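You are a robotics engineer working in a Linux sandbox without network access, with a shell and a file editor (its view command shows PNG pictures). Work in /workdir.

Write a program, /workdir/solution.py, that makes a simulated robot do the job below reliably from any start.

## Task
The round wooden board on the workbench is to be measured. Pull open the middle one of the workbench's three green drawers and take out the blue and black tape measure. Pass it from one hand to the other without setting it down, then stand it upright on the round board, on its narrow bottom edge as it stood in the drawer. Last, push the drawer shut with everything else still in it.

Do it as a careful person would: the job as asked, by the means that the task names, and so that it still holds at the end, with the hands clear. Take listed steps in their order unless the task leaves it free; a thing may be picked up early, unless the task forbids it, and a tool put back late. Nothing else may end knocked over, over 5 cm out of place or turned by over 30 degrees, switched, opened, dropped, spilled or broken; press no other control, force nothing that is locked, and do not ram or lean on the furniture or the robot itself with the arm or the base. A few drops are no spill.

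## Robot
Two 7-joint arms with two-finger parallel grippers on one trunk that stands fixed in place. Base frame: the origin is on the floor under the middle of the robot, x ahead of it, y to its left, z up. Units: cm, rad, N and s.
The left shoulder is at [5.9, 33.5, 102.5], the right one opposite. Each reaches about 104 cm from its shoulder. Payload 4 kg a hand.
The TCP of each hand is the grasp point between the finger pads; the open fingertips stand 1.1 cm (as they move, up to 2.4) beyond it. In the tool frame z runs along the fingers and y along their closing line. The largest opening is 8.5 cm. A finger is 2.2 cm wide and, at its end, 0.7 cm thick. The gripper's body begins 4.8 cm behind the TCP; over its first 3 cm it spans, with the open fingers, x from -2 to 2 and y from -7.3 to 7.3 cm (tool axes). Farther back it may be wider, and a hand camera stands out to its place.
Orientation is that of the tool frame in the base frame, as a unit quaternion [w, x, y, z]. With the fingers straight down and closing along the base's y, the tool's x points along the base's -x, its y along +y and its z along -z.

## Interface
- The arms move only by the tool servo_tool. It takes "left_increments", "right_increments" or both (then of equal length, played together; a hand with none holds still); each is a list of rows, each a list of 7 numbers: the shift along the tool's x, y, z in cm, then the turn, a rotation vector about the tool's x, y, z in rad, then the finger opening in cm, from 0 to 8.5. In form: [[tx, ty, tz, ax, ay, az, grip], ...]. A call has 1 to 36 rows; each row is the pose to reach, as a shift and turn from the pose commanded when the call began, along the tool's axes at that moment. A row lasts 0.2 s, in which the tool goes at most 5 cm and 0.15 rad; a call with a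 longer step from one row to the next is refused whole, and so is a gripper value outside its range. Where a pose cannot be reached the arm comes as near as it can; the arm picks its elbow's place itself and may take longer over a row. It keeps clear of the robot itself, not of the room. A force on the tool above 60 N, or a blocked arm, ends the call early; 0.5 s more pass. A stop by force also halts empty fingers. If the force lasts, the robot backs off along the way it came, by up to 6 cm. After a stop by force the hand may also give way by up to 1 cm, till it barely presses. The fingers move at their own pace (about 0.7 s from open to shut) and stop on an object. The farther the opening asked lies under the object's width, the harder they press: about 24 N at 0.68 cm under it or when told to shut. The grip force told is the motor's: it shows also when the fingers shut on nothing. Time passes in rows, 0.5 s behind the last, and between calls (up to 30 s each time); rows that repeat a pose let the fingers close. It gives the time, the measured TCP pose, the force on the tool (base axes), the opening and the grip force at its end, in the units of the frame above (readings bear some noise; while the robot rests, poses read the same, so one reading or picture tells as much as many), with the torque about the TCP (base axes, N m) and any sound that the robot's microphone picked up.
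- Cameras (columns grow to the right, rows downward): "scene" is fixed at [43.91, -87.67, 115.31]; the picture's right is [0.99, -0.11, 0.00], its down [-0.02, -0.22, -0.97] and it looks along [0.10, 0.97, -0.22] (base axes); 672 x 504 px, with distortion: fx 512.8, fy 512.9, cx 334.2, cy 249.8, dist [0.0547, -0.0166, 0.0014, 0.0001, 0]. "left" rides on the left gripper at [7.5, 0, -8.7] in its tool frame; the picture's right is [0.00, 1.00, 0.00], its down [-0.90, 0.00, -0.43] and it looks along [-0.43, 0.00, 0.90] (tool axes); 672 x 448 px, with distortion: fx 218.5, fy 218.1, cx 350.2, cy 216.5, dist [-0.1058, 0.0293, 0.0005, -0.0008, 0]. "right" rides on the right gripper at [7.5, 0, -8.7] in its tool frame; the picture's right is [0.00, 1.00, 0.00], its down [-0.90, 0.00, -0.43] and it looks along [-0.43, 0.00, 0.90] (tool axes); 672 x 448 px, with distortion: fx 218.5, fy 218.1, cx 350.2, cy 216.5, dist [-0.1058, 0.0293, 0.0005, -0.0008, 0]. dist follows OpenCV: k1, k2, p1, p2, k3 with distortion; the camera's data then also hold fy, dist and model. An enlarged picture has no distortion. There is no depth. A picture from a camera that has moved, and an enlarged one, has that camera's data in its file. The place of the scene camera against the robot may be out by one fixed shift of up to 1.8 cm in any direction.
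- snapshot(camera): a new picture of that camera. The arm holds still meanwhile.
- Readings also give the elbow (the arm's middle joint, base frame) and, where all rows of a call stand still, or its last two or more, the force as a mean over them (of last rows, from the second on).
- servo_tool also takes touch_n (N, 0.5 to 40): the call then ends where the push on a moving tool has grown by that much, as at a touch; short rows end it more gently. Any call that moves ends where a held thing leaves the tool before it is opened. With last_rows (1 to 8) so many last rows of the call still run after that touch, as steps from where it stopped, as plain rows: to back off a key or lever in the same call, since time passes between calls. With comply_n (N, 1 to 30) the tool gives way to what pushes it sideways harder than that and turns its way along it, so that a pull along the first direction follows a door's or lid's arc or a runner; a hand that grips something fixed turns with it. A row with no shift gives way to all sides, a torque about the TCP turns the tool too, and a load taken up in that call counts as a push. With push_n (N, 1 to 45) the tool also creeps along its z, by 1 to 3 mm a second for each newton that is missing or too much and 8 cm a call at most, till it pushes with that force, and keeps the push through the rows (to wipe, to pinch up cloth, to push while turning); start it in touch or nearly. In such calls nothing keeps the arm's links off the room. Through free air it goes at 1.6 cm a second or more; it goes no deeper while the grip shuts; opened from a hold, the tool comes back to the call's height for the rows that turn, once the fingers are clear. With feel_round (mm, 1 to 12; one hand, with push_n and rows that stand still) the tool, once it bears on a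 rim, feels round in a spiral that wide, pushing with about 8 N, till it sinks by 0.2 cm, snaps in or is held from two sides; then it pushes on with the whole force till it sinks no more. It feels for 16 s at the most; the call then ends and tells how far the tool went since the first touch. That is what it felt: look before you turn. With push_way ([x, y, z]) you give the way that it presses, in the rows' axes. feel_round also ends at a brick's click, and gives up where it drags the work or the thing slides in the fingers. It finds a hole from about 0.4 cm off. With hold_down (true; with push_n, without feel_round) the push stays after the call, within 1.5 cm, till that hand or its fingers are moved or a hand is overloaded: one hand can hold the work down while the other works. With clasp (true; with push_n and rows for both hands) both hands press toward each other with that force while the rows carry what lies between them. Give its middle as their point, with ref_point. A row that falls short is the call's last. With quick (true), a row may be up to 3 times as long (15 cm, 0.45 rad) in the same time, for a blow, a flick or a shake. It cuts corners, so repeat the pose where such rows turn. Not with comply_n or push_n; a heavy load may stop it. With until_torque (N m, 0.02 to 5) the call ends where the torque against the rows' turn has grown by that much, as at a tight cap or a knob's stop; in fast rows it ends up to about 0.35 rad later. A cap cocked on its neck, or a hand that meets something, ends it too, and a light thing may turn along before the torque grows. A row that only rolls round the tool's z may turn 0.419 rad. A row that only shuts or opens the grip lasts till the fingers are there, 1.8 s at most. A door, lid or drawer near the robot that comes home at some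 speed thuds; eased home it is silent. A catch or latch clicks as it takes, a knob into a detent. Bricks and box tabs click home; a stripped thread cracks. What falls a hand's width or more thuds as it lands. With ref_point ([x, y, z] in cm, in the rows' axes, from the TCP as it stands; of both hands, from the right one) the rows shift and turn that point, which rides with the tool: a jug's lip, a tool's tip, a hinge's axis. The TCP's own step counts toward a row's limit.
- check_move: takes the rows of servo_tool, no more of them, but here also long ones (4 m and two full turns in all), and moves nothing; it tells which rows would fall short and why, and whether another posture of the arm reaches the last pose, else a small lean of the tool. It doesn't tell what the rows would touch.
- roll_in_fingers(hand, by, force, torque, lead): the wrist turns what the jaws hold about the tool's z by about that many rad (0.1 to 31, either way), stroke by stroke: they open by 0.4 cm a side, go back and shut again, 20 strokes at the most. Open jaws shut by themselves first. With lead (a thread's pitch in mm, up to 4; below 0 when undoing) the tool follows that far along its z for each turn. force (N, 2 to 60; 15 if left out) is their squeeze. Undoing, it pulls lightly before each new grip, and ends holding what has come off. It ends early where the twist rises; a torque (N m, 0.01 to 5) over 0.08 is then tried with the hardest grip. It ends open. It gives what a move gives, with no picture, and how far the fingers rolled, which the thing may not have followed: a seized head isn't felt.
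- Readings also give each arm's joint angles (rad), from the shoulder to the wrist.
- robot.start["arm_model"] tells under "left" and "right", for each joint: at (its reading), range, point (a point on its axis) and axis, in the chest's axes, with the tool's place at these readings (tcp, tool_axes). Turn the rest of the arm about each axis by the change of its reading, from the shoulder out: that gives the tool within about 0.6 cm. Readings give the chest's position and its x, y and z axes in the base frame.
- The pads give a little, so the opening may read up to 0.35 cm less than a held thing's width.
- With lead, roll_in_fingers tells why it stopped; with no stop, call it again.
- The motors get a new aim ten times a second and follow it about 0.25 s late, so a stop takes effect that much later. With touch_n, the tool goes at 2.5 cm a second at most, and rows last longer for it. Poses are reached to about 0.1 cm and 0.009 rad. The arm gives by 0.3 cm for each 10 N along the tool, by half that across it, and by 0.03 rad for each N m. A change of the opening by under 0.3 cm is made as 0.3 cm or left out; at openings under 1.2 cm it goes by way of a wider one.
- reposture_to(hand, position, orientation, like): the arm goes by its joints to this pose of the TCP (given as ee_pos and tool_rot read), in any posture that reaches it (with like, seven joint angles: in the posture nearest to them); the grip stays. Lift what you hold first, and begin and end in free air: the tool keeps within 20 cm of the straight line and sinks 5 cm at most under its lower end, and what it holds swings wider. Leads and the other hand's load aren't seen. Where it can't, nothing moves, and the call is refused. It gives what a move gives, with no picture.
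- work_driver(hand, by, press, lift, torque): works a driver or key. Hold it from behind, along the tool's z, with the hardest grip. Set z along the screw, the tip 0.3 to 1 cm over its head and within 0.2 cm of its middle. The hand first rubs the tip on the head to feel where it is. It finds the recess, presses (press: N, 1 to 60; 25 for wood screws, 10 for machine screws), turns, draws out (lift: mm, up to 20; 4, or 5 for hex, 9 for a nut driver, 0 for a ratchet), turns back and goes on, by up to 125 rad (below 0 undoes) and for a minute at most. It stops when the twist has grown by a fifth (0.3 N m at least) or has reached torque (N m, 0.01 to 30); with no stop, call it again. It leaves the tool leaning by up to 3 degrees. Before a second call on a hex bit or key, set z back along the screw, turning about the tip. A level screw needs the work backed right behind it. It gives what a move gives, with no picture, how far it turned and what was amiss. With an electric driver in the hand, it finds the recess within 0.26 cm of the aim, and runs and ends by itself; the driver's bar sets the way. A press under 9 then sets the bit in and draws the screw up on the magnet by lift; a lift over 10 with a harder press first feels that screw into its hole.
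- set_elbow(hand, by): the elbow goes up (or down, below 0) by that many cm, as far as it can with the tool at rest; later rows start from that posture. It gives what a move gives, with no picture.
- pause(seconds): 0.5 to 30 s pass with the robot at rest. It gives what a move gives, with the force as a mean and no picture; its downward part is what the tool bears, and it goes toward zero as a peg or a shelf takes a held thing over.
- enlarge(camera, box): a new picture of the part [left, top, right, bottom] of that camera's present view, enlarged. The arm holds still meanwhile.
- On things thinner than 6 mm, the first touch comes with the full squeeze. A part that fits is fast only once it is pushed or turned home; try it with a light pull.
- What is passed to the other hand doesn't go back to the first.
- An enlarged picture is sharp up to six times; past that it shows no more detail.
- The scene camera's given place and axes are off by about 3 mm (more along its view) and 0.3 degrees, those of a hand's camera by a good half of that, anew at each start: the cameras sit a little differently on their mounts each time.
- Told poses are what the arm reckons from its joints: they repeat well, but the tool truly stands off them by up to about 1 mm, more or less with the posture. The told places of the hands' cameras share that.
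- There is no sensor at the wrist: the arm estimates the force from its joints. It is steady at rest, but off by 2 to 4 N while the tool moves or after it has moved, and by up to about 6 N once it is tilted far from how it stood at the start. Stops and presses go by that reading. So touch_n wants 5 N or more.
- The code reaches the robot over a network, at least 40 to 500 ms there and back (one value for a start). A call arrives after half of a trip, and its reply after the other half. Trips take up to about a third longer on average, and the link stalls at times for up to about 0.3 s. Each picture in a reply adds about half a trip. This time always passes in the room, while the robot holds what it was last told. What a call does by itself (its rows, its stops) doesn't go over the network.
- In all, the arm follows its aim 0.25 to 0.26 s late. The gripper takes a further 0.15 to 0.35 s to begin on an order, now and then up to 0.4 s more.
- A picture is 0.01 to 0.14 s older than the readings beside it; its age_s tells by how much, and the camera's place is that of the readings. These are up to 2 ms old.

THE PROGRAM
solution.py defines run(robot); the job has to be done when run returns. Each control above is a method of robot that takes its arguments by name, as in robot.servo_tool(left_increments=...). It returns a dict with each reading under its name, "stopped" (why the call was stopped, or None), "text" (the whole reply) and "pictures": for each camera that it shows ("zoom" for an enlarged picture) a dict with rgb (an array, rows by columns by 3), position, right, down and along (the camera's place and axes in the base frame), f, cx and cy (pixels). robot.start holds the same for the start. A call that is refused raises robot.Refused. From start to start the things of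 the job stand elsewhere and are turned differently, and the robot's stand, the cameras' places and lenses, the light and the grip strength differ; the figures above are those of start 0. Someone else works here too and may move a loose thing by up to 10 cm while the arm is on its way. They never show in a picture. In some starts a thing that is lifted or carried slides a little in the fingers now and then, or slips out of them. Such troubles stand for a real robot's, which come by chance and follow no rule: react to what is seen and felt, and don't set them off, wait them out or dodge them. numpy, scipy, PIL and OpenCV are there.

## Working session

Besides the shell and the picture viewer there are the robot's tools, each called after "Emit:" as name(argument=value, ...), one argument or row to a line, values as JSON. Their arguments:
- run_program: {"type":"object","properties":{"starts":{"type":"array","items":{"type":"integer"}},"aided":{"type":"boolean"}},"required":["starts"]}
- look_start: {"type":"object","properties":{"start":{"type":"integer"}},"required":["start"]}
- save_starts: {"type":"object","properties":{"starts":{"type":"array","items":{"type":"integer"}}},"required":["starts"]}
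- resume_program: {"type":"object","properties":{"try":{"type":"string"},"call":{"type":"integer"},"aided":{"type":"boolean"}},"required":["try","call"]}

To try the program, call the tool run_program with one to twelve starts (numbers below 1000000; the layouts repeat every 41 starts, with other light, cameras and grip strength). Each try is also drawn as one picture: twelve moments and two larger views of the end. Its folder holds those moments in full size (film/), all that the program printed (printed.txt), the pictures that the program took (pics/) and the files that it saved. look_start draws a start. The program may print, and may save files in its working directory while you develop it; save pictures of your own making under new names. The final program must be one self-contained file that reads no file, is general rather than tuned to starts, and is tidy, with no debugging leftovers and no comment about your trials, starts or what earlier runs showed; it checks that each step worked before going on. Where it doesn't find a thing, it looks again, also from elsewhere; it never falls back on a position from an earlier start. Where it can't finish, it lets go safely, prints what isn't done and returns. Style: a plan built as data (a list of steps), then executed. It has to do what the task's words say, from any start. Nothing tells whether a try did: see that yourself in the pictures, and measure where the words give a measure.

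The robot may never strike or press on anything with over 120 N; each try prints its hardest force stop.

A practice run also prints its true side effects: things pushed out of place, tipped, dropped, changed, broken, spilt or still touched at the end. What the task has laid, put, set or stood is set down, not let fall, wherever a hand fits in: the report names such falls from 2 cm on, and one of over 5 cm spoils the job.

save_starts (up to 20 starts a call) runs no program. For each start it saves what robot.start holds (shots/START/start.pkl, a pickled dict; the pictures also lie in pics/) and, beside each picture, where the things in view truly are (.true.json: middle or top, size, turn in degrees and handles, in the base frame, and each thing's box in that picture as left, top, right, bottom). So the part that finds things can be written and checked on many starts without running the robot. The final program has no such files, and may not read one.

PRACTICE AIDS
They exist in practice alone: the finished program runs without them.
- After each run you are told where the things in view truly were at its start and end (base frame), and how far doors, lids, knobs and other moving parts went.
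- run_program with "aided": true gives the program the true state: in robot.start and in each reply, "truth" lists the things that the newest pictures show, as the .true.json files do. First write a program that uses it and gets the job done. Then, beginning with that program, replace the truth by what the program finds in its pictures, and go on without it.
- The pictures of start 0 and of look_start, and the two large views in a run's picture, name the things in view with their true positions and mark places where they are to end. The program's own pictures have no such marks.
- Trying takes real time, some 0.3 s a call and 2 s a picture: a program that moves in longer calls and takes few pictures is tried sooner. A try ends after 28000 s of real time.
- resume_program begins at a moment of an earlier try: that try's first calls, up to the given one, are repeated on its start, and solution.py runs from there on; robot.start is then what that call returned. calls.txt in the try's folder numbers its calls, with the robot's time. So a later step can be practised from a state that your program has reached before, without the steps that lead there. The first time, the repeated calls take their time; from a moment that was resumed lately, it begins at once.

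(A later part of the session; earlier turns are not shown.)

```bash
cd /workdir; cat dev/e_job.py
```

```text
# ---------------------------------------------------------------- grips on the tape measure

Grasp = namedtuple("Grasp", "flaw hover entry opening width")

PAD = level_grid(np.linspace(-1, 1, 7), np.linspace(-1.3, FINGERTIP - 0.1, 12), 0).reshape(-1, 3)[:, [0, 2, 1]]
CARRY_HEIGHT = BOARD_TOP + TAPE_FOOT + 2.6
HOVER = 8
GIVING_TILTS, STANDING_TILTS = (0, 15, 30), (0, -30, -60)


def is_upright(tape):
    return tape[2, 2] > 0.9


def face_grip(x, z, tilt):
    """A grip on the two faces in the tape frame: from above, tilted toward +x, with the camera on that side."""
    return pose((x, 0, z)) @ turn(Y, tilt) @ aimed((0, 0, 0), -Z, X)


def squaring(grip):
    """The turn of the tape frame about its z that brings the camera of a gripping hand to the +x side."""
    return turn(Z, -heading_of(grip[:3, 0]))


def squared(grip):
    return squaring(grip) @ grip


def centred(hold):
    """How the tape measure sits in the tool frame once the closing fingers have set it straight between them."""
    axis = hold[:3, np.abs(hold[1, :3]).argmax()]
    straighten = Rotation.from_rotvec(np.cross(axis, Y * np.sign(axis[1]))).as_matrix()
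    return pose(hold[:3, 3] * (1, 0, 1), straighten @ hold[:3, :3])


def pad_cover(grip):
    """The share of a finger pad that lies on the reel."""
    return ramp(np.linalg.norm(carry(grip, PAD)[:, [0, 2]], axis=1), REEL_RADIUS + 0.5, REEL_RADIUS - 0.3).mean()


def hand_points(opening):
    return np.vstack([fingers(round(opening, 1)).points, PALM.points])


def headroom(points, obstacles, margin):
    """How far points have to rise to be over all the boxes beside and below them."""
    rise = 0.0
    for frame, boxes in obstacles:
        x, y, z = carry(inv(frame), points).T
        for low, high in boxes:
            over = (x > low[0] - margin) & (x < high[0] + margin) & (y > low[1] - margin) & (y < high[1] + margin)
            rise = max(rise, high[2] + margin - z[over].min(initial=np.inf))
    return rise


def face_grasp(tape, about, tilt, lean, obstacles):
    """The best grasp on the faces of a standing tape measure for a hand that comes straight down; None if there is none."""
    spots = [(0.2, 2.6), (1.0, 2.6)] if tilt >= 0 else [carry(turn(Y, tilt), 1.8 * Z)[::2]]
    gap_pairs = [(0.8, 0.8), (0.5, 0.5)] if lean else product((0.9, 0.5, 0.3, 0.1), repeat=2)
    grasps = []
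    for (x, z), gaps, margin in product(spots, gap_pairs, (0.5, 0.25, 0.05)):
        opening = TAPE_WIDTH + sum(gaps)
        entry = tape @ turn(Z, about) @ pose((0, (gaps[0] - gaps[1]) / 2, 2)) @ turn(X, lean) @ face_grip(x, z - 2, tilt)
        rise = headroom(carry(entry, hand_points(opening)), obstacles, margin)
        cover = pad_cover(face_grip(x, z + rise, tilt))
        tightness = sum(0.15 / (room + 0.1) for room in (*gaps, margin)) + 0.5 * abs(gaps[0] - gaps[1]) + abs(lean) / 4
        if cover > 0.1:
            flaw = 8 * ramp(cover, 0.5, 0) ** 2 + tightness - 0.3 * x
            grasps.append(Grasp(flaw, raised(entry, rise + HOVER), raised(entry, rise), opening, TAPE_WIDTH))
    return min(grasps, key=lambda grasp: grasp.flaw, default=None)


def edge_grasp(tape, tilt, obstacles):
    """A grasp on the front and the back of a lying tape measure, which leaves its bottom edge free; or None."""
    up = np.sign(tape[2, 1])
    entry = tape @ pose((0.12, 0.6 * up, -1.0)) @ turn(X, up * tilt) @ aimed((0, 0, 0), -up * Y, Z)
    rise = headroom(carry(entry, hand_points(WIDE_OPEN)), obstacles, 0.2)
    grasp = Grasp(rise + abs(tilt - 25) / 20, raised(entry, rise + HOVER), raised(entry, rise), WIDE_OPEN, TAPE_LENGTH)
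    return grasp if rise < 1.6 else None


def sliding_grasps(tape, shift, obstacles):
    """Grasps on the front and the back of a standing tape measure, by which it can be slid along on its support."""
    for about, tilt, aside in product((90, -90), (0, -11, 11, -22, 22), (0, -0.5, 0.5)):
        entry = tape @ pose((0.12, aside, 0)) @ turn(Y, tilt) @ turn(Z, about) @ face_grip(0, 1.5, 0)
        swept = carry(np.array([backed(T, back) for T in (entry, shift @ entry) for back in range(13)]), hand_points(WIDE_OPEN))
        room = min(box_distance(carry(inv(frame), swept), boxes).min() for frame, boxes in obstacles)
        if room > 0.1:
            yield Grasp(0.5 / room + abs(tilt) / 15 + abs(aside), backed(entry, 12), entry, WIDE_OPEN, TAPE_LENGTH - 0.1)


def side_grip(held_by):
    """The second hand's grip in the tape frame: from -x, clear of the first hand and of the board to come."""
    first = fingers(TAPE_WIDTH + 1.6)
    second = hand_points(6.0)[::2]
    grips = [face_grip(x, z, -tilt) for x, z, tilt in
             product(np.arange(-3.6, -1.1, 0.3), np.arange(-1.5, 0.7, 0.3), (60, 66, 72))]
    for grip in sorted(grips, key=lambda grip: -pad_cover(grip)):
        points = carry(grip, second)
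        if pad_cover(grip) < 0.25 or points[:, 2].min() < 0.7 - TAPE_FOOT:
            continue
        points = carry(inv(held_by), np.vstack([points, carry(grip, fingers(TAPE_WIDTH).points)]))
        if first.distance(points).min() > 0.6 and PALM.distance(points).min() > 1.2:
            return grip
    raise Failed("no room for the second hand on the tape measure")


# ---------------------------------------------------------------- the job

class Job:
    """What is known of the room, and the steps that change it. A step that failed can be called again."""

    def __init__(self, robot):
        self.body = Body(robot)
        self.first_views = [self.body.view(robot.start, camera) for camera in (*HANDS, "scene")]
        self.bench = self.drawer = self.board = self.tape = None
        self.giver = self.taker = self.meeting = None
        self.hold = None  # the tape measure's pose in the tool frame of the hand that has it
        self.tries = dict.fromkeys(HANDS, 0)

    # ------------------------------------------------------------ knowing where things are

    def pulled(self):
        return -(inv(self.bench) @ self.drawer)[0, 3]

    def put_drawer(self, frame):
        self.drawer = frame
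        self.body.obstacles["drawer"] = (frame, [DRAWER_BULK])

    def drawer_middle(self):
        return carry(self.drawer, (20, 0, DRAWER_FLOOR + 3))

    def support(self, point):
        """The height of what lies under a point, or None."""
        x, y, _ = carry(inv(self.bench), point)
        if level_distance(point, self.board) < BOARD_RADIUS:
            return BOARD_TOP
        if x > BENCH_EDGE:
            return BENCH_TOP if abs(y) < BENCH_HALF else None
        return DRAWER_FLOOR if x > 4 - self.pulled() and abs(y) < 18 else None

    def holds(self, hand):
        """Whether a hand has the tape measure; shut fingers are given time to close."""
        return hand is not None and self.body.orders[hand] == 0 and self.body.grip(hand, 0) > TAPE_WIDTH - 0.6

    def look_at(self, hands, target, distance, aside=0):
        """Bring a hand's camera to bear on a point; gives that hand and its view."""
        options = []
        for hand, heading, pitch in product(hands, (0, -30, 30), (90, 70, 50)):
            tool = turn(Z, heading_of(self.bench[:3, 0]) + aside + heading) @ turn(Y, pitch) @ aimed((0, 0, 0), X, -Z)
            tool[:3, 3] = target - carry(tool @ CAMERA, distance * Z)
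            options.append(Option(hand, abs(heading) / 30 + (90 - pitch) / 15, [tool]))
        for hand in hands:
            self.body.rise(hand)
        hand = self.body.begin(options).hand
        if self.body.orders[hand] != WIDE_OPEN:
            self.body.grip(hand, WIDE_OPEN)
        return hand, self.body.look(hand)

    def see_drawer(self, view, span):
        frame = fit_marks([view], self.drawer, DRAWER_MARKS, span, 1)
        seen = marks_show([view], frame, DRAWER_MARKS) > 0.35
        if seen:
            self.put_drawer(frame)
        return seen

    def see_board(self, view, least_share):
        board = sight_board(view, self.bench, least_share, self.board if least_share < 0.5 else None)
        if board is not None:
            self.board = board
        return board is not None

    def see_tape(self, view, expected=None):
        view.hide(carry(self.drawer, list(product(*zip(*box)))) for box in DRAWER_RIMS)
        self.tape = sight_tape(view, self.support, expected)
        return self.tape is not None

    def see_hold(self, hand, views):
        """Measure how the tape measure sits in a hand; gives how far that is from what was thought (cm, rad)."""
        before, self.hold = self.hold, fit_held(views, self.body.pose(hand), self.hold)
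        return gap(before, self.hold)

    def find_bench(self):
        views = self.first_views
        for about in (0, 25, -50, None):
            bench = sight_bench(views)
            if bench is not None:
                bench = fit_marks(views[:2], bench, BENCH_MARKS, 1.5, 18)
                shown = [marks_show(views[:2], bench, rows) > 0.2 for rows in HANDLE_MARKS]
                if shown[0] and any(shown[1:]):
                    self.bench = bench
                    self.body.wood = {hand: bench_warmth(view, bench) for hand, view in zip(HANDS, views)}
                    self.body.obstacles["bench"] = (bench, BENCH + BENCH_CLUTTER + NEIGHBOURS)
                    return self.put_drawer(bench)
            if about is not None:
                for hand in HANDS:
                    self.body.probe(hand, raised(self.body.pose(hand), 2) @ turn(Z, about) @ turn(Y, -6), FREE)
                views = [self.body.look(camera) for camera in (*HANDS, "scene")]
        raise Failed("the workbench with its three drawers is not to be seen")

    def find_board(self, hands=HANDS):
        for x, y in ((40, -10), (25, 0), (40, 25), (40, -35)):
            with suppress(Blocked):
                if self.see_board(self.look_at(hands, carry(self.bench, (x, y, BENCH_TOP)), 48)[1], 0.5):
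                    return
        raise Failed("the round board is not to be seen")

    def find_tape(self, hands, near):
        """Look for the tape measure: near a point, then in the drawer from three sides, then over the bench."""
        places = [] if near is None or self.support(near) is None else [((*near[:2], self.support(near) + 3), 0)]
        places += [(self.drawer_middle(), aside) for aside in (0, 40, -40)]
        places += [(carry(self.bench, (x, y, BENCH_TOP)), 0) for x in (18, 38) for y in (0, -30, 30)]
        for place, aside in places:
            with suppress(Blocked):
                view = self.look_at(hands, place, 33, aside)[1]
                self.see_board(view, 0.4)
                if self.see_tape(view, near):
                    return
        raise Failed("the tape measure is not to be seen")

    # ------------------------------------------------------------ the drawer

    def handle_grip(self, pulled, pitch, camera_side, slant):
        level = aimed((0, 0, 0), X, camera_side * Y)
        return backed(self.bench @ pose((-pulled, 0, HANDLE_HEIGHT)) @ turn(Y, pitch) @ level @ turn(Y, slant), 0.5)

    def off_handle(self, grip):
        """A pose in free air over the handle, farther back where the bench is near."""
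        inward = (inv(self.bench) @ grip)[0, 3]
        return raised(pose(-np.interp(inward, (-20, 0), (0, 7)) * self.bench[:3, 0]) @ backed(grip, 4.5), 9)

    def slide_options(self, end, penalty=0.0):
        """Ways to move the drawer by its handle; the hand is pitched down less near the bench's overhanging top."""
        options = []
        stops = (self.pulled(), np.clip(8, *sorted((self.pulled(), end))), end)
        for hand, pitch, side, slant in product(HANDS, (45, 58), (1, -1), (0, -18, 18)):
            first, middle, last = (self.handle_grip(s, np.interp(s, (8, 20), (35, pitch)), side, slant) for s in stops)
            poses = [self.off_handle(first), backed(first, 4.5), first, middle, last, backed(last, 4.5), self.off_handle(last)]
            if box_distance(carry(last, hand_points(3.4)), TRUNK).min() > 2.5:
                options.append(Option(hand, penalty + abs(slant) / 25, poses, end))
        return options

    def slide_drawer(self, options):
        """Take the handle, draw or ease the drawer to where the best option ends and let go; gives the hand."""
        body, start, inward = self.body, self.drawer, self.bench[:3, 0]
        hand, _, (_, before, first, middle, last, _, _), end = body.begin(options)
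        body.orders[hand] = 3.4
        body.move(hand, before, CARRYING)
        gripped = body.probe(hand, first, 0.5, touch_n=10) < 0.8 and 0.5 < body.grip(hand, 0) < 1.7
        if gripped:
            for goal in (middle, last if end else pose(-1.3 * inward) @ last):
                if body.probe(hand, goal, 1.0) > 1.5:
                    break
            else:
                if not end:
                    body.probe(hand, pose(0.9 * inward) @ last, 0.065, touch_n=16)
            self.put_drawer(start @ pose(((body.pose(hand) - first)[:3, 3] @ inward, 0, 0)))
            gripped = body.opening(hand) > 0.5
        body.grip(hand, 3.0)
        released = body.pose(hand)
        body.probe(hand, backed(released, 4.5), CAREFUL)
        body.probe(hand, self.off_handle(released), FREE)
        if not gripped:
            span = 2 + abs(self.pulled() + (inv(self.bench) @ start)[0, 3])
            self.put_drawer(fit_marks([body.look(hand)], self.drawer, HANDLE_MARKS[0], span, 1))
            raise Failed("the fingers missed or lost the handle")
        return hand

    def open_drawer(self):
        options = []
        for end in np.arange(30, 20, -1):
            front = carry(self.bench, np.linspace((3.4 - end, -18.5, 70), (3.4 - end, 18.5, 70), 20))
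            if len(options) < 60 and box_distance(front, TRUNK).min() > 1.5:
                options += self.slide_options(end, (30 - end) / 3)
        hand = self.slide_drawer(options)
        self.body.make_way(OTHER[hand], [self.drawer_middle()])
        for aside, span in ((0, 1.5), (30, 30), (-30, 30)):
            view = self.look_at([hand], self.drawer_middle(), 33, aside)[1]
            if self.see_drawer(view, span):
                break
        if self.pulled() < 19:
            raise Failed("the drawer is not open")
        self.see_tape(view)

    def shut_drawer(self):
        self.slide_drawer(self.slide_options(0))
        if self.pulled() > 0.7:
            raise Failed("the drawer is not shut")

    # ------------------------------------------------------------ picking up and setting down

    def standing_poses(self, hand, spot):
        """Poses for the tape measure upright on a spot, its +x turned away from this hand's shoulder."""
        outward = heading_of(spot - self.body.arms[hand].shoulder)
        return [flat(*spot[:2], outward + aside, spot[2] + TAPE_FOOT) for aside in (0, -20, 20, -40, 40)]

    def free_spot(self, near):
        """A place on the bare strip along the bench's front edge."""
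        y = np.clip(carry(inv(self.bench), near)[1], -25, 45)
        spots = carry(self.bench, [(8, y + aside, BENCH_TOP) for aside in (0, 10, -10, 20, -20)])
        return next(spot for spot in spots if level_distance(spot, self.board) > BOARD_RADIUS + 7)

    def walls(self):
        return [(self.bench, BENCH[:1]), (self.drawer, DRAWER_RIMS)]

    def lifting_grasps(self, tilts):
        if is_upright(self.tape):
            obstacles = [*self.walls(), (self.drawer, [DRAWER_CONTENTS])]
            found = [face_grasp(self.tape, *style, obstacles) for style in product((0, 180), tilts, (0, -5, 5, -10, 10))]
        else:
            found = [edge_grasp(self.tape, tilt, self.walls()) for tilt in (10, 18, 25, 35)]
        return [grasp for grasp in found if grasp]

    def grip_tape(self, hand, find_grasps, ways_on):
        """Close a hand on the tape measure, after a last look at it from close by.

        ways_on(grasp, lifted) gives the options that may follow a grasp. Gives the grasp, a pose in free air over it
        and the detail of the chosen option.
        """
        body, expected, options = self.body, self.tape, []
        grasps = sorted(find_grasps(), key=lambda grasp: grasp.flaw + body.comfort(hand, grasp.hover))
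        for grasp, back in product(grasps[:6], (0, 25)):
            rise = max(CARRY_HEIGHT - expected[2, 3] - (grasp.hover - grasp.entry)[2, 3], 1)
            lifted = body.leaned_back(hand, raised(grasp.hover, rise), back)
            options += [Option(hand, cost + grasp.flaw + back / 25, [lifted, grasp.hover, grasp.entry, *poses], detail)
                        for cost, poses, detail in ways_on(grasp, lifted)]
        _, _, (lifted, hover, planned, *_), detail = body.begin(options)
        body.orders[hand] = WIDE_OPEN
        body.move(hand, hover)
        seen = self.see_tape(body.look(hand), expected[:3, 3])
        grasps = [grasp for grasp in (find_grasps() if seen else []) if np.all(gap(grasp.entry, planned) < (2.5, 0.35))]
        if not grasps or is_upright(self.tape) != is_upright(expected):
            body.move(hand, lifted)
            raise Moved("the tape measure is not where it was seen")
        grasp = min(grasps, key=lambda grasp: grasp.flaw + 8 * gap(grasp.entry, planned)[1])
        body.orders[hand] = grasp.opening
        body.move(hand, grasp.hover, CAREFUL)
        body.move(hand, pose((grasp.hover + grasp.entry)[:3, 3] / 2, grasp.entry[:3, :3]), CAREFUL)
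        tape, self.tape = self.tape, None
        if body.probe(hand, grasp.entry, 0.3, touch_n=8) > 0.5 or abs(body.grip(hand, 0) - grasp.width) > 0.6:
            body.grip(hand, grasp.opening)
            body.move(hand, grasp.hover, CAREFUL)
            body.move(hand, lifted)
            raise Failed("the fingers missed the tape measure")
        self.hold = centred(inv(grasp.entry) @ tape)
        return grasp, lifted, detail

    def pick_up(self, hand, goals, tilts=()):
        """Lift the tape measure with a grip that suits one of the (cost, pose) goals; gives that goal's pose."""
        def ways_on(grasp, lifted):
            grip = squared(inv(centred(inv(grasp.entry) @ self.tape)))
            return [(cost, [grasp.hover, lifted, goal @ grip, backed(goal @ grip, 9)], goal) for cost, goal in goals]

        grasp, lifted, goal = self.grip_tape(hand, lambda: self.lifting_grasps(tilts), ways_on)
        self.carry(hand, grasp.hover, CAREFUL)
        self.carry(hand, lifted)
        return goal

    def make_room(self, hand):
        """Slide the standing tape measure off the drawer's walls where a finger has no room; tells whether it did."""
        body = self.body
        x, y, z = carry(inv(self.drawer), self.tape[:3, 3])
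        way = np.clip((x, y), (11.5, -11.5), (self.pulled() - 8, 11.5)) - (x, y)
        flaw = min((grasp.flaw for grasp in self.lifting_grasps(GIVING_TILTS)), default=np.inf)
        if z > PANEL_TOP or np.linalg.norm(way) < 0.8 or flaw + self.tries[hand] < 3:
            return False
        shift = pose(self.drawer[:3, :2] @ way)
        try:
            grasp, lifted, _ = self.grip_tape(hand, lambda: sliding_grasps(self.tape, shift, self.walls()),
                                              lambda grasp, _: [(0, [shift @ grasp.entry, shift @ grasp.hover], None)])
        except Blocked:
            return False
        body.probe(hand, shift @ grasp.entry, 0.2, touch_n=12)
        self.tape = body.pose(hand) @ self.hold
        body.grip(hand, WIDE_OPEN)
        body.move(hand, backed(body.pose(hand), 12), CAREFUL)
        self.see_tape(body.look(hand), self.tape[:3, 3])
        body.move(hand, lifted)
        return True

    def carry(self, hand, goal, pace=CARRYING):
        """Move a hand that has the tape measure, and make sure that it keeps it."""
        for _ in range(3):
            arrived = self.body.probe(hand, goal, pace) < 1.2 and not self.body.readings["stopped"]
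            if not (arrived and self.body.opening(hand) > TAPE_WIDTH - 0.6 or self.holds(hand)):
                raise Failed(f"the tape measure slipped from the {hand} hand")
            if arrived:
                return
        raise Failed(f"the {hand} hand did not get through with the tape measure")

    def bring(self, hand, spot, short_by=0):
        """Carry the tape measure upright to just over a spot, or that far short of it; gives its pose on the spot."""
        grip = squared(inv(self.hold))
        options = [Option(hand, 0, [stand @ pose((-short_by, 0, 4)) @ grip, stand @ grip], stand)
                   for stand in self.standing_poses(hand, spot)]
        option = self.body.choose(options, straight=True)[0].option
        self.carry(hand, option.poses[0])
        return option.detail

    def set_down(self, hand, stand):
        """Lower the tape measure till it is borne, let go, draw back and look at it."""
        body = self.body
        down = stand @ squared(inv(self.hold))
        self.carry(hand, raised(down, 2), CAREFUL)
        left = body.probe(hand, raised(down, -1.5), 0.12, touch_n=6)
        if not self.holds(hand) or not 0.2 < left < 3:
            body.probe(hand, raised(down, 4), CAREFUL)
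            raise Failed("the tape measure did not come to rest where it should")
        body.grip(hand, min(body.opening(hand) + 2.8, WIDE_OPEN))
        body.probe(hand, backed(body.pose(hand), 6), CAREFUL)
        body.orders[hand] = WIDE_OPEN
        body.probe(hand, raised(backed(body.pose(hand), 6), 6), FREE)
        view = body.look(hand)
        self.see_board(view, 0.4)
        if not self.see_tape(view, stand[:3, 3]):
            self.find_tape([hand], stand[:3, 3])

    # ------------------------------------------------------------ the tape measure's way to the board

    def meetings(self):
        """The best poses of the tape measure for the pass, low over the bench, each with its cost for the taker."""
        body, side = self.body, 1 if self.giver == "left" else -1
        give, take = face_grip(1, 2.6, 10), face_grip(-2.1, -0.6, -66)
        places = []
        for y, heading, lean in product(range(-48, 49, 12), (15, 40, 65, 90), (0, 22, 44)):
            point = carry(self.bench, (10, y, CARRY_HEIGHT))
            place = pose(point) @ turn(Z, side * heading) @ turn(X, -side * lean)
            cost = body.comfort(self.giver, place @ give) + lean / 60 + (90 - heading) / 60
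            if np.isfinite(cost):
                cost += (level_distance(point, self.tape[:3, 3]) + level_distance(point, self.board)) / 50
                places.append((cost + body.comfort(self.taker, place @ take), place))
        places = sorted(places, key=lambda each: each[0])[:12]
        options = [Option(self.taker, cost, [backed(place @ take, 13), place @ take, raised(stand, 2.6) @ take], index)
                   for index, (cost, place) in enumerate(places) for stand in self.standing_poses(self.taker, self.board)[:3]]
        costs = {route.option.detail: route.cost for route in body.routes(self.taker, options, with_other=False)[::-1]}
        return sorted(((cost, places[index][1]) for index, cost in costs.items()), key=lambda each: each[0])[:6]

    def choose_giver(self):
        """The hand that is near the tape measure while the other one reaches the board, unless it has been blocked."""
        shoulders = {hand: arm.shoulder for hand, arm in self.body.arms.items()}
        return min(HANDS, key=lambda hand: self.tries[hand] + max(
            level_distance(self.tape[:3, 3], shoulders[hand]) / 72, level_distance(self.board, shoulders[OTHER[hand]]) / 97))

    def last_place(self, hand):
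        """Where the tape measure was last had or seen."""
        return None if hand is None or self.hold is None else self.body.pose(hand)[:3, 3]

    def take_tape(self):
        body = self.body
        for _ in range(5):
            if self.holds(self.giver) and body.opening(self.giver) < TAPE_WIDTH + 1:
                return self.carry(self.giver, raised(body.pose(self.giver), max(0, CARRY_HEIGHT - body.pose(self.giver)[2, 3])))
            if self.holds(self.giver):
                self.set_down(self.giver, self.bring(self.giver, self.free_spot(body.pose(self.giver)[:3, 3])))
            if self.tape is None:
                self.find_tape([self.giver] if self.giver else HANDS, self.last_place(self.giver))
            self.giver = self.choose_giver()
            self.taker = OTHER[self.giver]
            body.make_way(self.taker, [self.tape[:3, 3], carry(self.bench, (10, 0, 0))])
            try:
                if not is_upright(self.tape):
                    stands = self.standing_poses(self.giver, self.free_spot(self.tape[:3, 3]))
                    self.pick_up(self.giver, [(0, raised(stand, 4)) for stand in stands])
                elif not self.make_room(self.giver):
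                    self.meeting = self.pick_up(self.giver, self.meetings(), GIVING_TILTS)
                    return
            except Blocked:
                self.tries[self.giver] += 1
            except Moved:
                continue
        raise Failed("the tape measure could not be gripped")

    def pass_tape(self):
        body = self.body
        if not self.holds(self.taker):
            if not self.holds(self.giver):
                self.take_tape()
            self.meet()
        body.grip(self.giver, TAPE_WIDTH + 1.6)
        body.probe(self.giver, backed(body.pose(self.giver), 9), CARRYING)

    def meet(self):
        """Hold the tape measure out and close the second hand on it."""
        body, giver, taker = self.body, self.giver, self.taker
        self.carry(giver, self.meeting @ squared(inv(self.hold)))
        grip = side_grip(squared(inv(self.hold)))
        body.orders[taker] = WIDE_OPEN
        body.begin([Option(taker, 0, [backed(self.meeting @ grip, 13), self.meeting @ grip, raised(stand, 2.6) @ grip])
                    for stand in self.standing_poses(taker, self.board)])
        for _ in range(2):
            if np.all(self.see_hold(giver, [body.look(taker), body.look(giver)]) < (0.8, 0.15)):
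                break
            self.carry(giver, self.meeting @ squared(inv(self.hold)), CAREFUL)
        if not self.holds(giver):
            raise Failed(f"the tape measure slipped from the {giver} hand")
        tape, held_by = body.pose(giver) @ self.hold, inv(self.hold)
        take = tape @ inv(squaring(held_by)) @ side_grip(squared(held_by))
        body.orders[taker] = 6.0
        body.move(taker, backed(take, 6), CARRYING)
        if body.probe(taker, take, 0.4, touch_n=8) > 0.6 or abs(body.grip(taker, 0) - TAPE_WIDTH) > 0.5:
            body.grip(taker, 6.0)
            body.probe(taker, backed(take, 13), CARRYING)
            raise Failed("the second hand missed the tape measure")
        self.hold = inv(body.pose(taker)) @ tape

    def on_board(self):
        return is_upright(self.tape) and level_distance(self.tape[:3, 3], self.board) < BOARD_RADIUS - 4

    def stand_tape(self):
        body, hand = self.body, self.taker
        body.make_way(self.giver, [self.board, body.pose(hand)[:3, 3]])
        for _ in range(4):
            if self.holds(hand):
                self.set_down(hand, self.aim_at_board())
            if self.tape is None:
                self.find_tape([hand], self.last_place(hand))
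            if self.on_board():
                return
            with suppress(Moved):
                self.pick_up(hand, [(0, raised(stand, 4)) for stand in self.standing_poses(hand, self.board)], STANDING_TILTS)
        raise Failed("the tape measure does not stand on the board")

    def aim_at_board(self):
        """Bring the tape measure over the middle of the board as it lies now; gives the pose that it is to stand in."""
        body, hand = self.body, self.taker
        for short_by in (12, 18, 12, None):
            if short_by is None:
                self.find_board([self.giver])
                body.make_way(self.giver, [self.board, body.pose(hand)[:3, 3]])
            else:
                self.bring(hand, self.board, short_by)
                if not self.see_board(body.look(hand), 0.15):
                    continue
            stand = self.bring(hand, self.board)
            view = body.look(hand)
            if self.see_board(view, 0.04) and level_distance(self.board, stand[:3, 3]) < 2.5 or short_by is None:
                self.see_hold(hand, [view])
                return stand

    def clear_hands(self):
        for hand in HANDS:
            self.body.make_way(hand, [self.board, self.drawer[:3, 3]])

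    def let_go(self):
        """Put down whatever is still held."""
        for hand in HANDS:
            if self.holds(hand):
                if self.holds(OTHER[hand]):
                    self.body.grip(hand, TAPE_WIDTH + 1.6)
                    self.body.probe(hand, backed(self.body.pose(hand), 9), CARRYING)
                else:
                    self.set_down(hand, self.bring(hand, self.free_spot(self.body.pose(hand)[:3, 3])))


PLAN = [
    ("find the workbench", Job.find_bench),
    ("find the round board", Job.find_board),
    ("pull the middle drawer open", Job.open_drawer),
    ("take the tape measure out", Job.take_tape),
    ("pass it to the other hand", Job.pass_tape),
    ("stand it on the round board", Job.stand_tape),
    ("move the hands away", Job.clear_hands),
    ("push the drawer shut", Job.shut_drawer),
    ("clear the hands", Job.clear_hands),
]
ATTEMPTS = 4


def run(robot):
    job = Job(robot)
    for number, (name, step) in enumerate(PLAN):
        for _ in range(ATTEMPTS):
            try:
                step(job)
                break
            except (Failed, robot.Refused) as trouble:
                print(f"{name}: {trouble}")
        else:
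            with suppress(Failed, robot.Refused):
                job.let_go()
            print("Not done:", "; ".join(name for name, _ in PLAN[number:]))
            return
    print("Done.")
```

```bash
cd /workdir; cat dev/c_vision.py
```

```text
# ---------------------------------------------------------------- seeing

class View:
    """A picture with its camera, the warmth that wood has for that camera, and the mask of what is not hidden."""

    def __init__(self, picture, wood=None):
        self.rgb, self.wood = picture["rgb"].astype(np.float32), wood
        self.place = np.array(picture["position"], float)
        self.axes = np.array([picture["right"], picture["down"], picture["along"]], float)
        self.focal = np.array([picture["f"], picture.get("fy", picture["f"])], float)
        self.centre = np.array([picture["cx"], picture["cy"]], float)
        self.lens = np.array(picture.get("dist", np.zeros(5)), float)
        self.clear = np.ones(self.rgb.shape[:2], np.float32)

    def hide(self, bodies):
        """Leave out what lies behind convex bodies, each given by its corners."""
        hidden = np.zeros_like(self.clear)
        for corners in bodies:
            pixels = self.pixels(corners)
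            pixels = pixels[np.isfinite(pixels[:, 0])]
            if len(pixels) > 2:
                fill(hidden, pixels, 1)
        self.clear *= 1 - cv2.dilate(hidden, np.ones((5, 5), np.uint8))
        return self

    def pixels(self, points):
        local = (points - self.place) @ self.axes.T
        ahead = local[..., 2] > 0.3 * np.linalg.norm(local, axis=-1)
        x, y = np.moveaxis(local[..., :2] / np.where(ahead, local[..., 2], np.nan)[..., None], -1, 0)
        k1, k2, p1, p2, k3 = self.lens
        r = x * x + y * y
        radial = 1 + r * (k1 + r * (k2 + r * k3))
        bent = np.stack([x * radial + 2 * p1 * x * y + p2 * (r + 2 * x * x),
                         y * radial + 2 * p2 * x * y + p1 * (r + 2 * y * y)], -1)
        return bent * self.focal + self.centre

    def at_height(self, pixel, height):
        """Where the ray through a pixel meets a level plane."""
        matrix = np.array([[self.focal[0], 0, self.centre[0]], [0, self.focal[1], self.centre[1]], [0, 0, 1]])
        straight = cv2.undistortPoints(np.array([[pixel]], float), matrix, self.lens)[0, 0]
        ray = np.append(straight, 1) @ self.axes
        return self.place + ray * (height - self.place[2]) / min(ray[2], -1e-3)

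    def sample(self, layer, points):
        """The values of an image layer at points in space; nan where they are out of sight."""
        where = np.nan_to_num(np.moveaxis(self.pixels(points), -1, 0)[::-1], nan=-9)
        return np.where(map_coordinates(self.clear, where, order=1) > 0.99, map_coordinates(layer, where, order=1), np.nan)

    def smooth(self, sigma):
        return np.moveaxis(cv2.GaussianBlur(self.rgb, (0, 0), sigma), -1, 0)

    def warmth(self):
        red, _, blue = self.smooth(0.7)
        return np.log((red + 6) / (blue + 6))

    def tones(self):
        """Warmth (0 for wood, about -0.4 for grey, lower for blue) and lightness (1 for lit wood) of each pixel."""
        warmth, light = self.warmth(), self.smooth(0.7).sum(0)
        wood = np.percentile(warmth[light >= np.percentile(light, 75)], 65)
        if self.wood is not None:
            wood = np.clip(wood, self.wood - 0.02, self.wood + 0.12)
        return warmth - wood, light / np.percentile(light, 90)


def fill(image, pixels, value):
    hull = cv2.convexHull(np.round(np.clip(pixels, -2000, 3000) * 16).astype(np.int32))
    cv2.fillConvexPoly(image, hull, value, cv2.LINE_8, 4)


def ramp(values, low, high):
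    return np.clip((values - low) / (high - low), 0, 1)


def climb(score, steps, evaluations=250):
    """The offsets from zero that give the best score, and that score."""
    steps = np.array(steps, float)
    best = np.zeros(len(steps))
    for size in (1.0, 0.4):
        found = minimize(lambda x: -score(x * steps), best, method="Nelder-Mead",
                         options={"initial_simplex": best + size * np.eye(len(steps) + 1, len(steps), -1),
                                  "maxfev": evaluations // 2, "xatol": 0.02, "fatol": np.inf})
        best = found.x
    return best * steps, -found.fun


def level_grid(xs, ys, height):
    return np.stack(np.broadcast_arrays(xs[:, None], ys[None, :], height), -1).astype(float)


def sight_bench(views):
    """A rough bench frame from the outline of its bright wooden top, or None."""
    cells = np.arange(-150.0, 151.0)
    votes = []
    for view in views:
        red, green, blue = view.smooth(1.5)
        warmth = view.sample((red + green) / 2 - blue, level_grid(cells, cells, BENCH_TOP))
        near = np.linalg.norm(level_grid(cells, cells, BENCH_TOP) - view.place, axis=-1) < 4 * (view.place[2] - BENCH_TOP)
        wood = np.percentile(((red + green) / 2 - blue)[view.clear > 0], 95)
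        votes.append(np.where(near, np.nan_to_num(2 * ramp(warmth, 0.45 * wood, 0.7 * wood) - 1), 0))
    seen = np.clip(np.sum(votes, 0), -1, 1).astype(np.float32)
    half, deep, rim = int(BENCH_HALF), 18, 12
    outline = -np.ones((rim + deep, 2 * (half + rim)), np.float32)
    outline[rim:, rim:-rim] = 1
    best, frame = 0.25 * outline.size, None
    for heading in np.arange(-100, 101, 1.5):
        turned = cv2.warpAffine(seen, cv2.getRotationMatrix2D((150, 150), -heading, 1), seen.shape)
        match = cv2.matchTemplate(turned[155:], outline, cv2.TM_CCORR)
        row, column = np.unravel_index(match.argmax(), match.shape)
        if match[row, column] > best:
            best = match[row, column]
            frame = turn(Z, heading) @ pose((row + 4.5 + rim - BENCH_EDGE, column - 150.5 + rim + half, 0))
    return frame


def bench_warmth(view, bench):
    """The warmth of the bench top in a picture; None if too little of it shows."""
    values = view.sample(view.warmth(), carry(bench, level_grid(np.arange(3, 30), np.arange(-60, 60), BENCH_TOP)))
    return np.nanmedian(values) if np.isfinite(values).sum() > 200 else None


def marks(start, end, bright_side=(0, 0, 0)):
    """Points along an edge with its bright side, or along a bright bar: rows of point, direction and bright side."""
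    points = np.linspace(start, end, int(np.clip(np.linalg.norm(np.subtract(end, start)) * 2, 5, 50)))
    return np.stack(np.broadcast_arrays(points, unit(np.subtract(end, start)), np.array(bright_side, float)), 1)


def handle_marks(y):
    return np.vstack([marks((0, y - 4.5, HANDLE_HEIGHT), (0, y + 4.5, HANDLE_HEIGHT))]
                     + [marks((0.8, y + end, HANDLE_HEIGHT), (3, y + end, HANDLE_HEIGHT))[k:k + 1].repeat(2, 0)
                        for end in (-5.4, 5.4) for k in range(5)])


HANDLE_MARKS = [handle_marks(y) for y in (0, -HANDLE_SPACING, HANDLE_SPACING)]
BENCH_MARKS = np.vstack([marks((BENCH_EDGE, -55, BENCH_TOP), (BENCH_EDGE, 55, BENCH_TOP), X), *HANDLE_MARKS])
DRAWER_MARKS = np.vstack([HANDLE_MARKS[0], marks((3.4, -17, PANEL_TOP), (3.4, 17, PANEL_TOP), X),
                          marks((6, 17.1, DRAWER_RIM), (19, 17.1, DRAWER_RIM), -Y),
                          marks((6, -17.1, DRAWER_RIM), (19, -17.1, DRAWER_RIM), Y)])


def contrast(view, light, frame, rows, width):
    """How well the marks, placed by a frame, stand out in a picture: 0 to 1 for each, nan where unseen."""
    points = carry(frame, rows[:, 0])
    along, bright = rows[:, 1] @ frame[:3, :3].T, rows[:, 2] @ frame[:3, :3].T
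    across = unit(np.cross(along, points - view.place))
    bar = ~bright.any(1)
    across *= np.where(bar, 0.7 + width, width * np.sign((across * bright).sum(1)))[:, None]
    middle, ahead, behind = view.sample(light, np.stack([points, points + across, points - across]))
    return np.tanh(np.where(bar, middle - np.maximum(ahead, behind), ahead - behind))


def log_light(view, sigma):
    return np.log(view.smooth(sigma).mean(0) + 8)


def fit_marks(views, frame, rows, span_x, span_y):
    """The frame near the given one that lays the marks best onto the pictures."""
    def score(lights, width, trial):
        return sum(np.nansum(contrast(view, light, trial, rows, width)) for view, light in zip(views, lights))

    lights = [log_light(view, 1.5) for view in views]
    shifts = product(np.arange(-span_x, span_x + 0.1, 0.5), np.arange(-span_y, span_y + 0.1, 0.5))
    frame = max((frame @ flat(x, y, 0) for x, y in shifts), key=lambda trial: score(lights, 0.7, trial))
    for sigma, width, step in ((1.5, 0.7, 0.7), (0.8, 0.25, 0.2)):
        lights = [log_light(view, sigma) for view in views]
        frame = frame @ flat(*climb(lambda d: score(lights, width, frame @ flat(*d)), [step] * 3, 160)[0])
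    return frame


def marks_show(views, frame, rows):
    """The mean contrast of the marks in the view that shows them best; 0 if none shows most of them."""
    values = [contrast(view, log_light(view, 0.8), frame, rows, 0.4) for view in views]
    return max([np.nanmean(v) for v in values if np.isfinite(v).mean() > 0.6], default=0.0)


def sight_board(view, bench, least_share, near=None):
    """The middle of the round board's top, found as a disc that is redder than the bench round it, or None."""
    cell = 0.4
    grid = carry(bench, level_grid(np.arange(-6, 72, cell), np.arange(-BENCH_HALF, BENCH_HALF, cell), BOARD_TOP))
    red, green, _ = view.smooth(0.8)
    warmth, light = view.tones()
    redness = view.sample(np.log((red + 6) / (green + 6)) - 0.25 * warmth, grid)
    wooden = view.sample(ramp(warmth, -0.3, -0.15) * ramp(light, 0.35, 0.5), grid) > 0.9
    if wooden.sum() < 2000:
        return None
    redness -= np.median(redness[wooden])
    wooden &= redness < 0.2
    reach = int(13 / cell)
    radius = cell * np.hypot(*np.mgrid[-reach:reach + 1, -reach:reach + 1])
    zones = (radius < BOARD_RADIUS, (radius > BOARD_RADIUS) & (radius < 12.5))

    def shares(layer):
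        return [cv2.filter2D(layer, -1, zone / zones[0].sum(), borderType=cv2.BORDER_CONSTANT) for zone in zones]

    inside_seen, around_seen = shares(wooden * 1.0)
    allowed = (inside_seen > least_share) & (True if near is None else level_distance(grid, near) < 16)
    best, middle = 0, None
    for level in (0.02, 0.035, 0.05, 0.07):
        inside, around = shares(np.where(wooden, 2 * ramp(redness, 0.6 * level, 1.4 * level) - 1, 0))
        score = np.where(allowed & (inside > 0.6 * inside_seen) & (around < -0.5 * around_seen), inside - 0.5 * around, 0)
        if score.max() > best:
            best, middle = score.max(), grid.reshape(-1, 3)[score.argmax()]
    return middle


def blueness(view):
    return ramp(view.tones()[0], -0.55, -0.8)


class TapeMatch:
    """Scores poses of the tape measure by drawing it into a picture and comparing the colours."""

    def __init__(self, view, near):
        self.view = view
        middle = np.nan_to_num(view.pixels(near), nan=-999)
        reach = 9 * view.focal[0] / ((near - view.place) @ view.axes[2])
        size = np.array(view.clear.shape[::-1])
        self.corner, end = (np.clip(middle + side * abs(reach), 0, size).astype(int) for side in (-1, 1))
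        self.window = np.s_[self.corner[1]:end[1], self.corner[0]:end[0]]
        self.scale = 200 / max(2 * abs(reach), 1)
        warmth, light = view.tones()
        is_blue = blueness(view)
        other = np.maximum(ramp(warmth, -0.28, -0.14) * ramp(light, 0.22, 0.36), ramp(light, 0.85, 1.0)) * (1 - is_blue)
        dark = 1 - is_blue - other
        gains = [dark - other - is_blue, 3 * is_blue - other, 1 - 2 * is_blue, is_blue, np.ones_like(dark)]
        self.empty = min(end - self.corner) < 8
        if not self.empty:
            self.case, self.blue, self.badge, self.is_blue, self.clear = (
                cv2.resize((gain * view.clear)[self.window], None, fx=self.scale, fy=self.scale,
                           interpolation=cv2.INTER_AREA if self.scale < 1 else cv2.INTER_LINEAR) for gain in gains)

    def draw(self, T):
        """An image of the tape measure at a pose: 1 for the case, 2 for blue parts, 3 for the label or the clip."""
        eye = carry(inv(T), self.view.place)
        side = 1 if eye[1] > 0 else -1
        parts = [(REELS[-side], 2), (CASE, 1)]
        parts.insert(2 if (eye - BUTTON.mean(0)) @ (0.65, 0, 0.76) > 0 else 0, (BUTTON, 2))
        parts += [(REELS[side], 2), (BADGES[side], 3)] if abs(eye[1]) > 1.55 else []
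        parts.insert(0, (REELS[side], 2))
        image = np.zeros(self.case.shape, np.uint8)
        pixels = self.view.pixels(carry(T, np.vstack([corners for corners, _ in parts])))
        pixels = np.nan_to_num((pixels - self.corner + 0.5) * self.scale - 0.5, nan=-99)
        for corners, kind in parts:
            fill(image, pixels[:len(corners)], kind)
            pixels = pixels[len(corners):]
        return image

    def score(self, T):
        if self.empty:
            return 0.0
        image = self.draw(T)
        return float(self.case[image == 1].sum() + self.blue[image == 2].sum() + 0.5 * self.badge[image == 3].sum())

    def agreement(self, T):
        """The share of the drawn case that looks like it, and the overlap of drawn and seen blue."""
        if self.empty:
            return 0.0, 0.0
        image = self.draw(T)
        near = cv2.dilate(image, np.ones((15, 15), np.uint8)) > 0
        case = (1 + self.case[image == 1].sum() / (self.clear[image == 1].sum() + 50)) / 2
        blue = 2 * self.is_blue[image == 2].sum() / (self.clear[image == 2].sum() + self.is_blue[near].sum() + 20)
        return float(case), float(blue)


def fit_resting(match, T):
    """Shift and turn a resting tape measure on its support till it fits the picture best; also gives the score."""
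    def moved(d):
        return pose(T[:3, 3] + (d[0], d[1], 0), turn(Z, d[2])[:3, :3] @ T[:3, :3])

    offsets, score = climb(lambda d: match.score(moved(d)), (0.5, 0.5, 8))
    return moved(offsets), score


def fit_held(views, tool, hold):
    """Slide and turn a held tape measure between the pads till it fits the pictures best; in the tool frame."""
    def moved(d):
        return pose(hold[:3, 3] + (d[0], 0, d[1]), turn(Y, d[2])[:3, :3] @ hold[:3, :3])

    def score(d):
        return sum(match.score(tool @ moved(d)) for match in matches) - 30 * np.sum(np.square(d / (1, 1, 10)))

    matches = [TapeMatch(view, (tool @ hold)[:3, 3]) for view in views]
    slides = np.arange(-2.0, 2.1, 0.5)
    rough = max(np.array(list(product(slides, slides, np.arange(-48, 49, 12)))), key=score)
    fitted = moved(rough + climb(lambda d: score(rough + d), (0.3, 0.3, 5))[0])
    return fitted if min(match.agreement(tool @ fitted)[0] for match in matches) > 0.75 else hold


RESTING = [(np.eye(4), TAPE_FOOT), (turn(X, 90), TAPE_WIDTH / 2), (turn(X, -90), TAPE_WIDTH / 2)]


def blue_spots(view, support):
    """The places of the bluest things in a picture, each at the height of what lies under it."""
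    blue = cv2.GaussianBlur(blueness(view) * view.clear, (0, 0), view.focal[0] / 25)
    for _ in range(6):
        row, column = np.unravel_index(blue.argmax(), blue.shape)
        if blue[row, column] < 0.015:
            return
        cv2.circle(blue, (int(column), int(row)), int(view.focal[0] / 5), 0, -1)
        for level in (DRAWER_FLOOR, BENCH_TOP, BOARD_TOP):
            point = view.at_height((column, row), level + 4)
            if support(point) == level:
                yield (*point[:2], level)


def sight_tape(view, support, expected=None):
    """The pose of the tape measure at rest, or None; support(point) gives the height of what lies under a point."""
    known = [] if expected is None or support(expected) is None else [(*expected[:2], support(expected))]
    shifts = list(product(np.linspace(-2.4, 2.4, 7), repeat=2))
    for x, y, level in (*known, *blue_spots(view, support)):
        match = TapeMatch(view, np.array([x, y, level + 4]))
        fits = []
        for attitude, height in RESTING:
            trials = [max((flat(x + dx, y + dy, heading, level + height) @ attitude for dx, dy in shifts), key=match.score)
                      for heading in range(0, 360, 20)]
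            fits += [fit_resting(match, T) for T in sorted(trials, key=match.score)[-5:]]
        T = max(fits, key=lambda fit: fit[1])[0]
        case, blue = match.agreement(T)
        if case > 0.74 and blue > 0.3:
            return T
    return None
```

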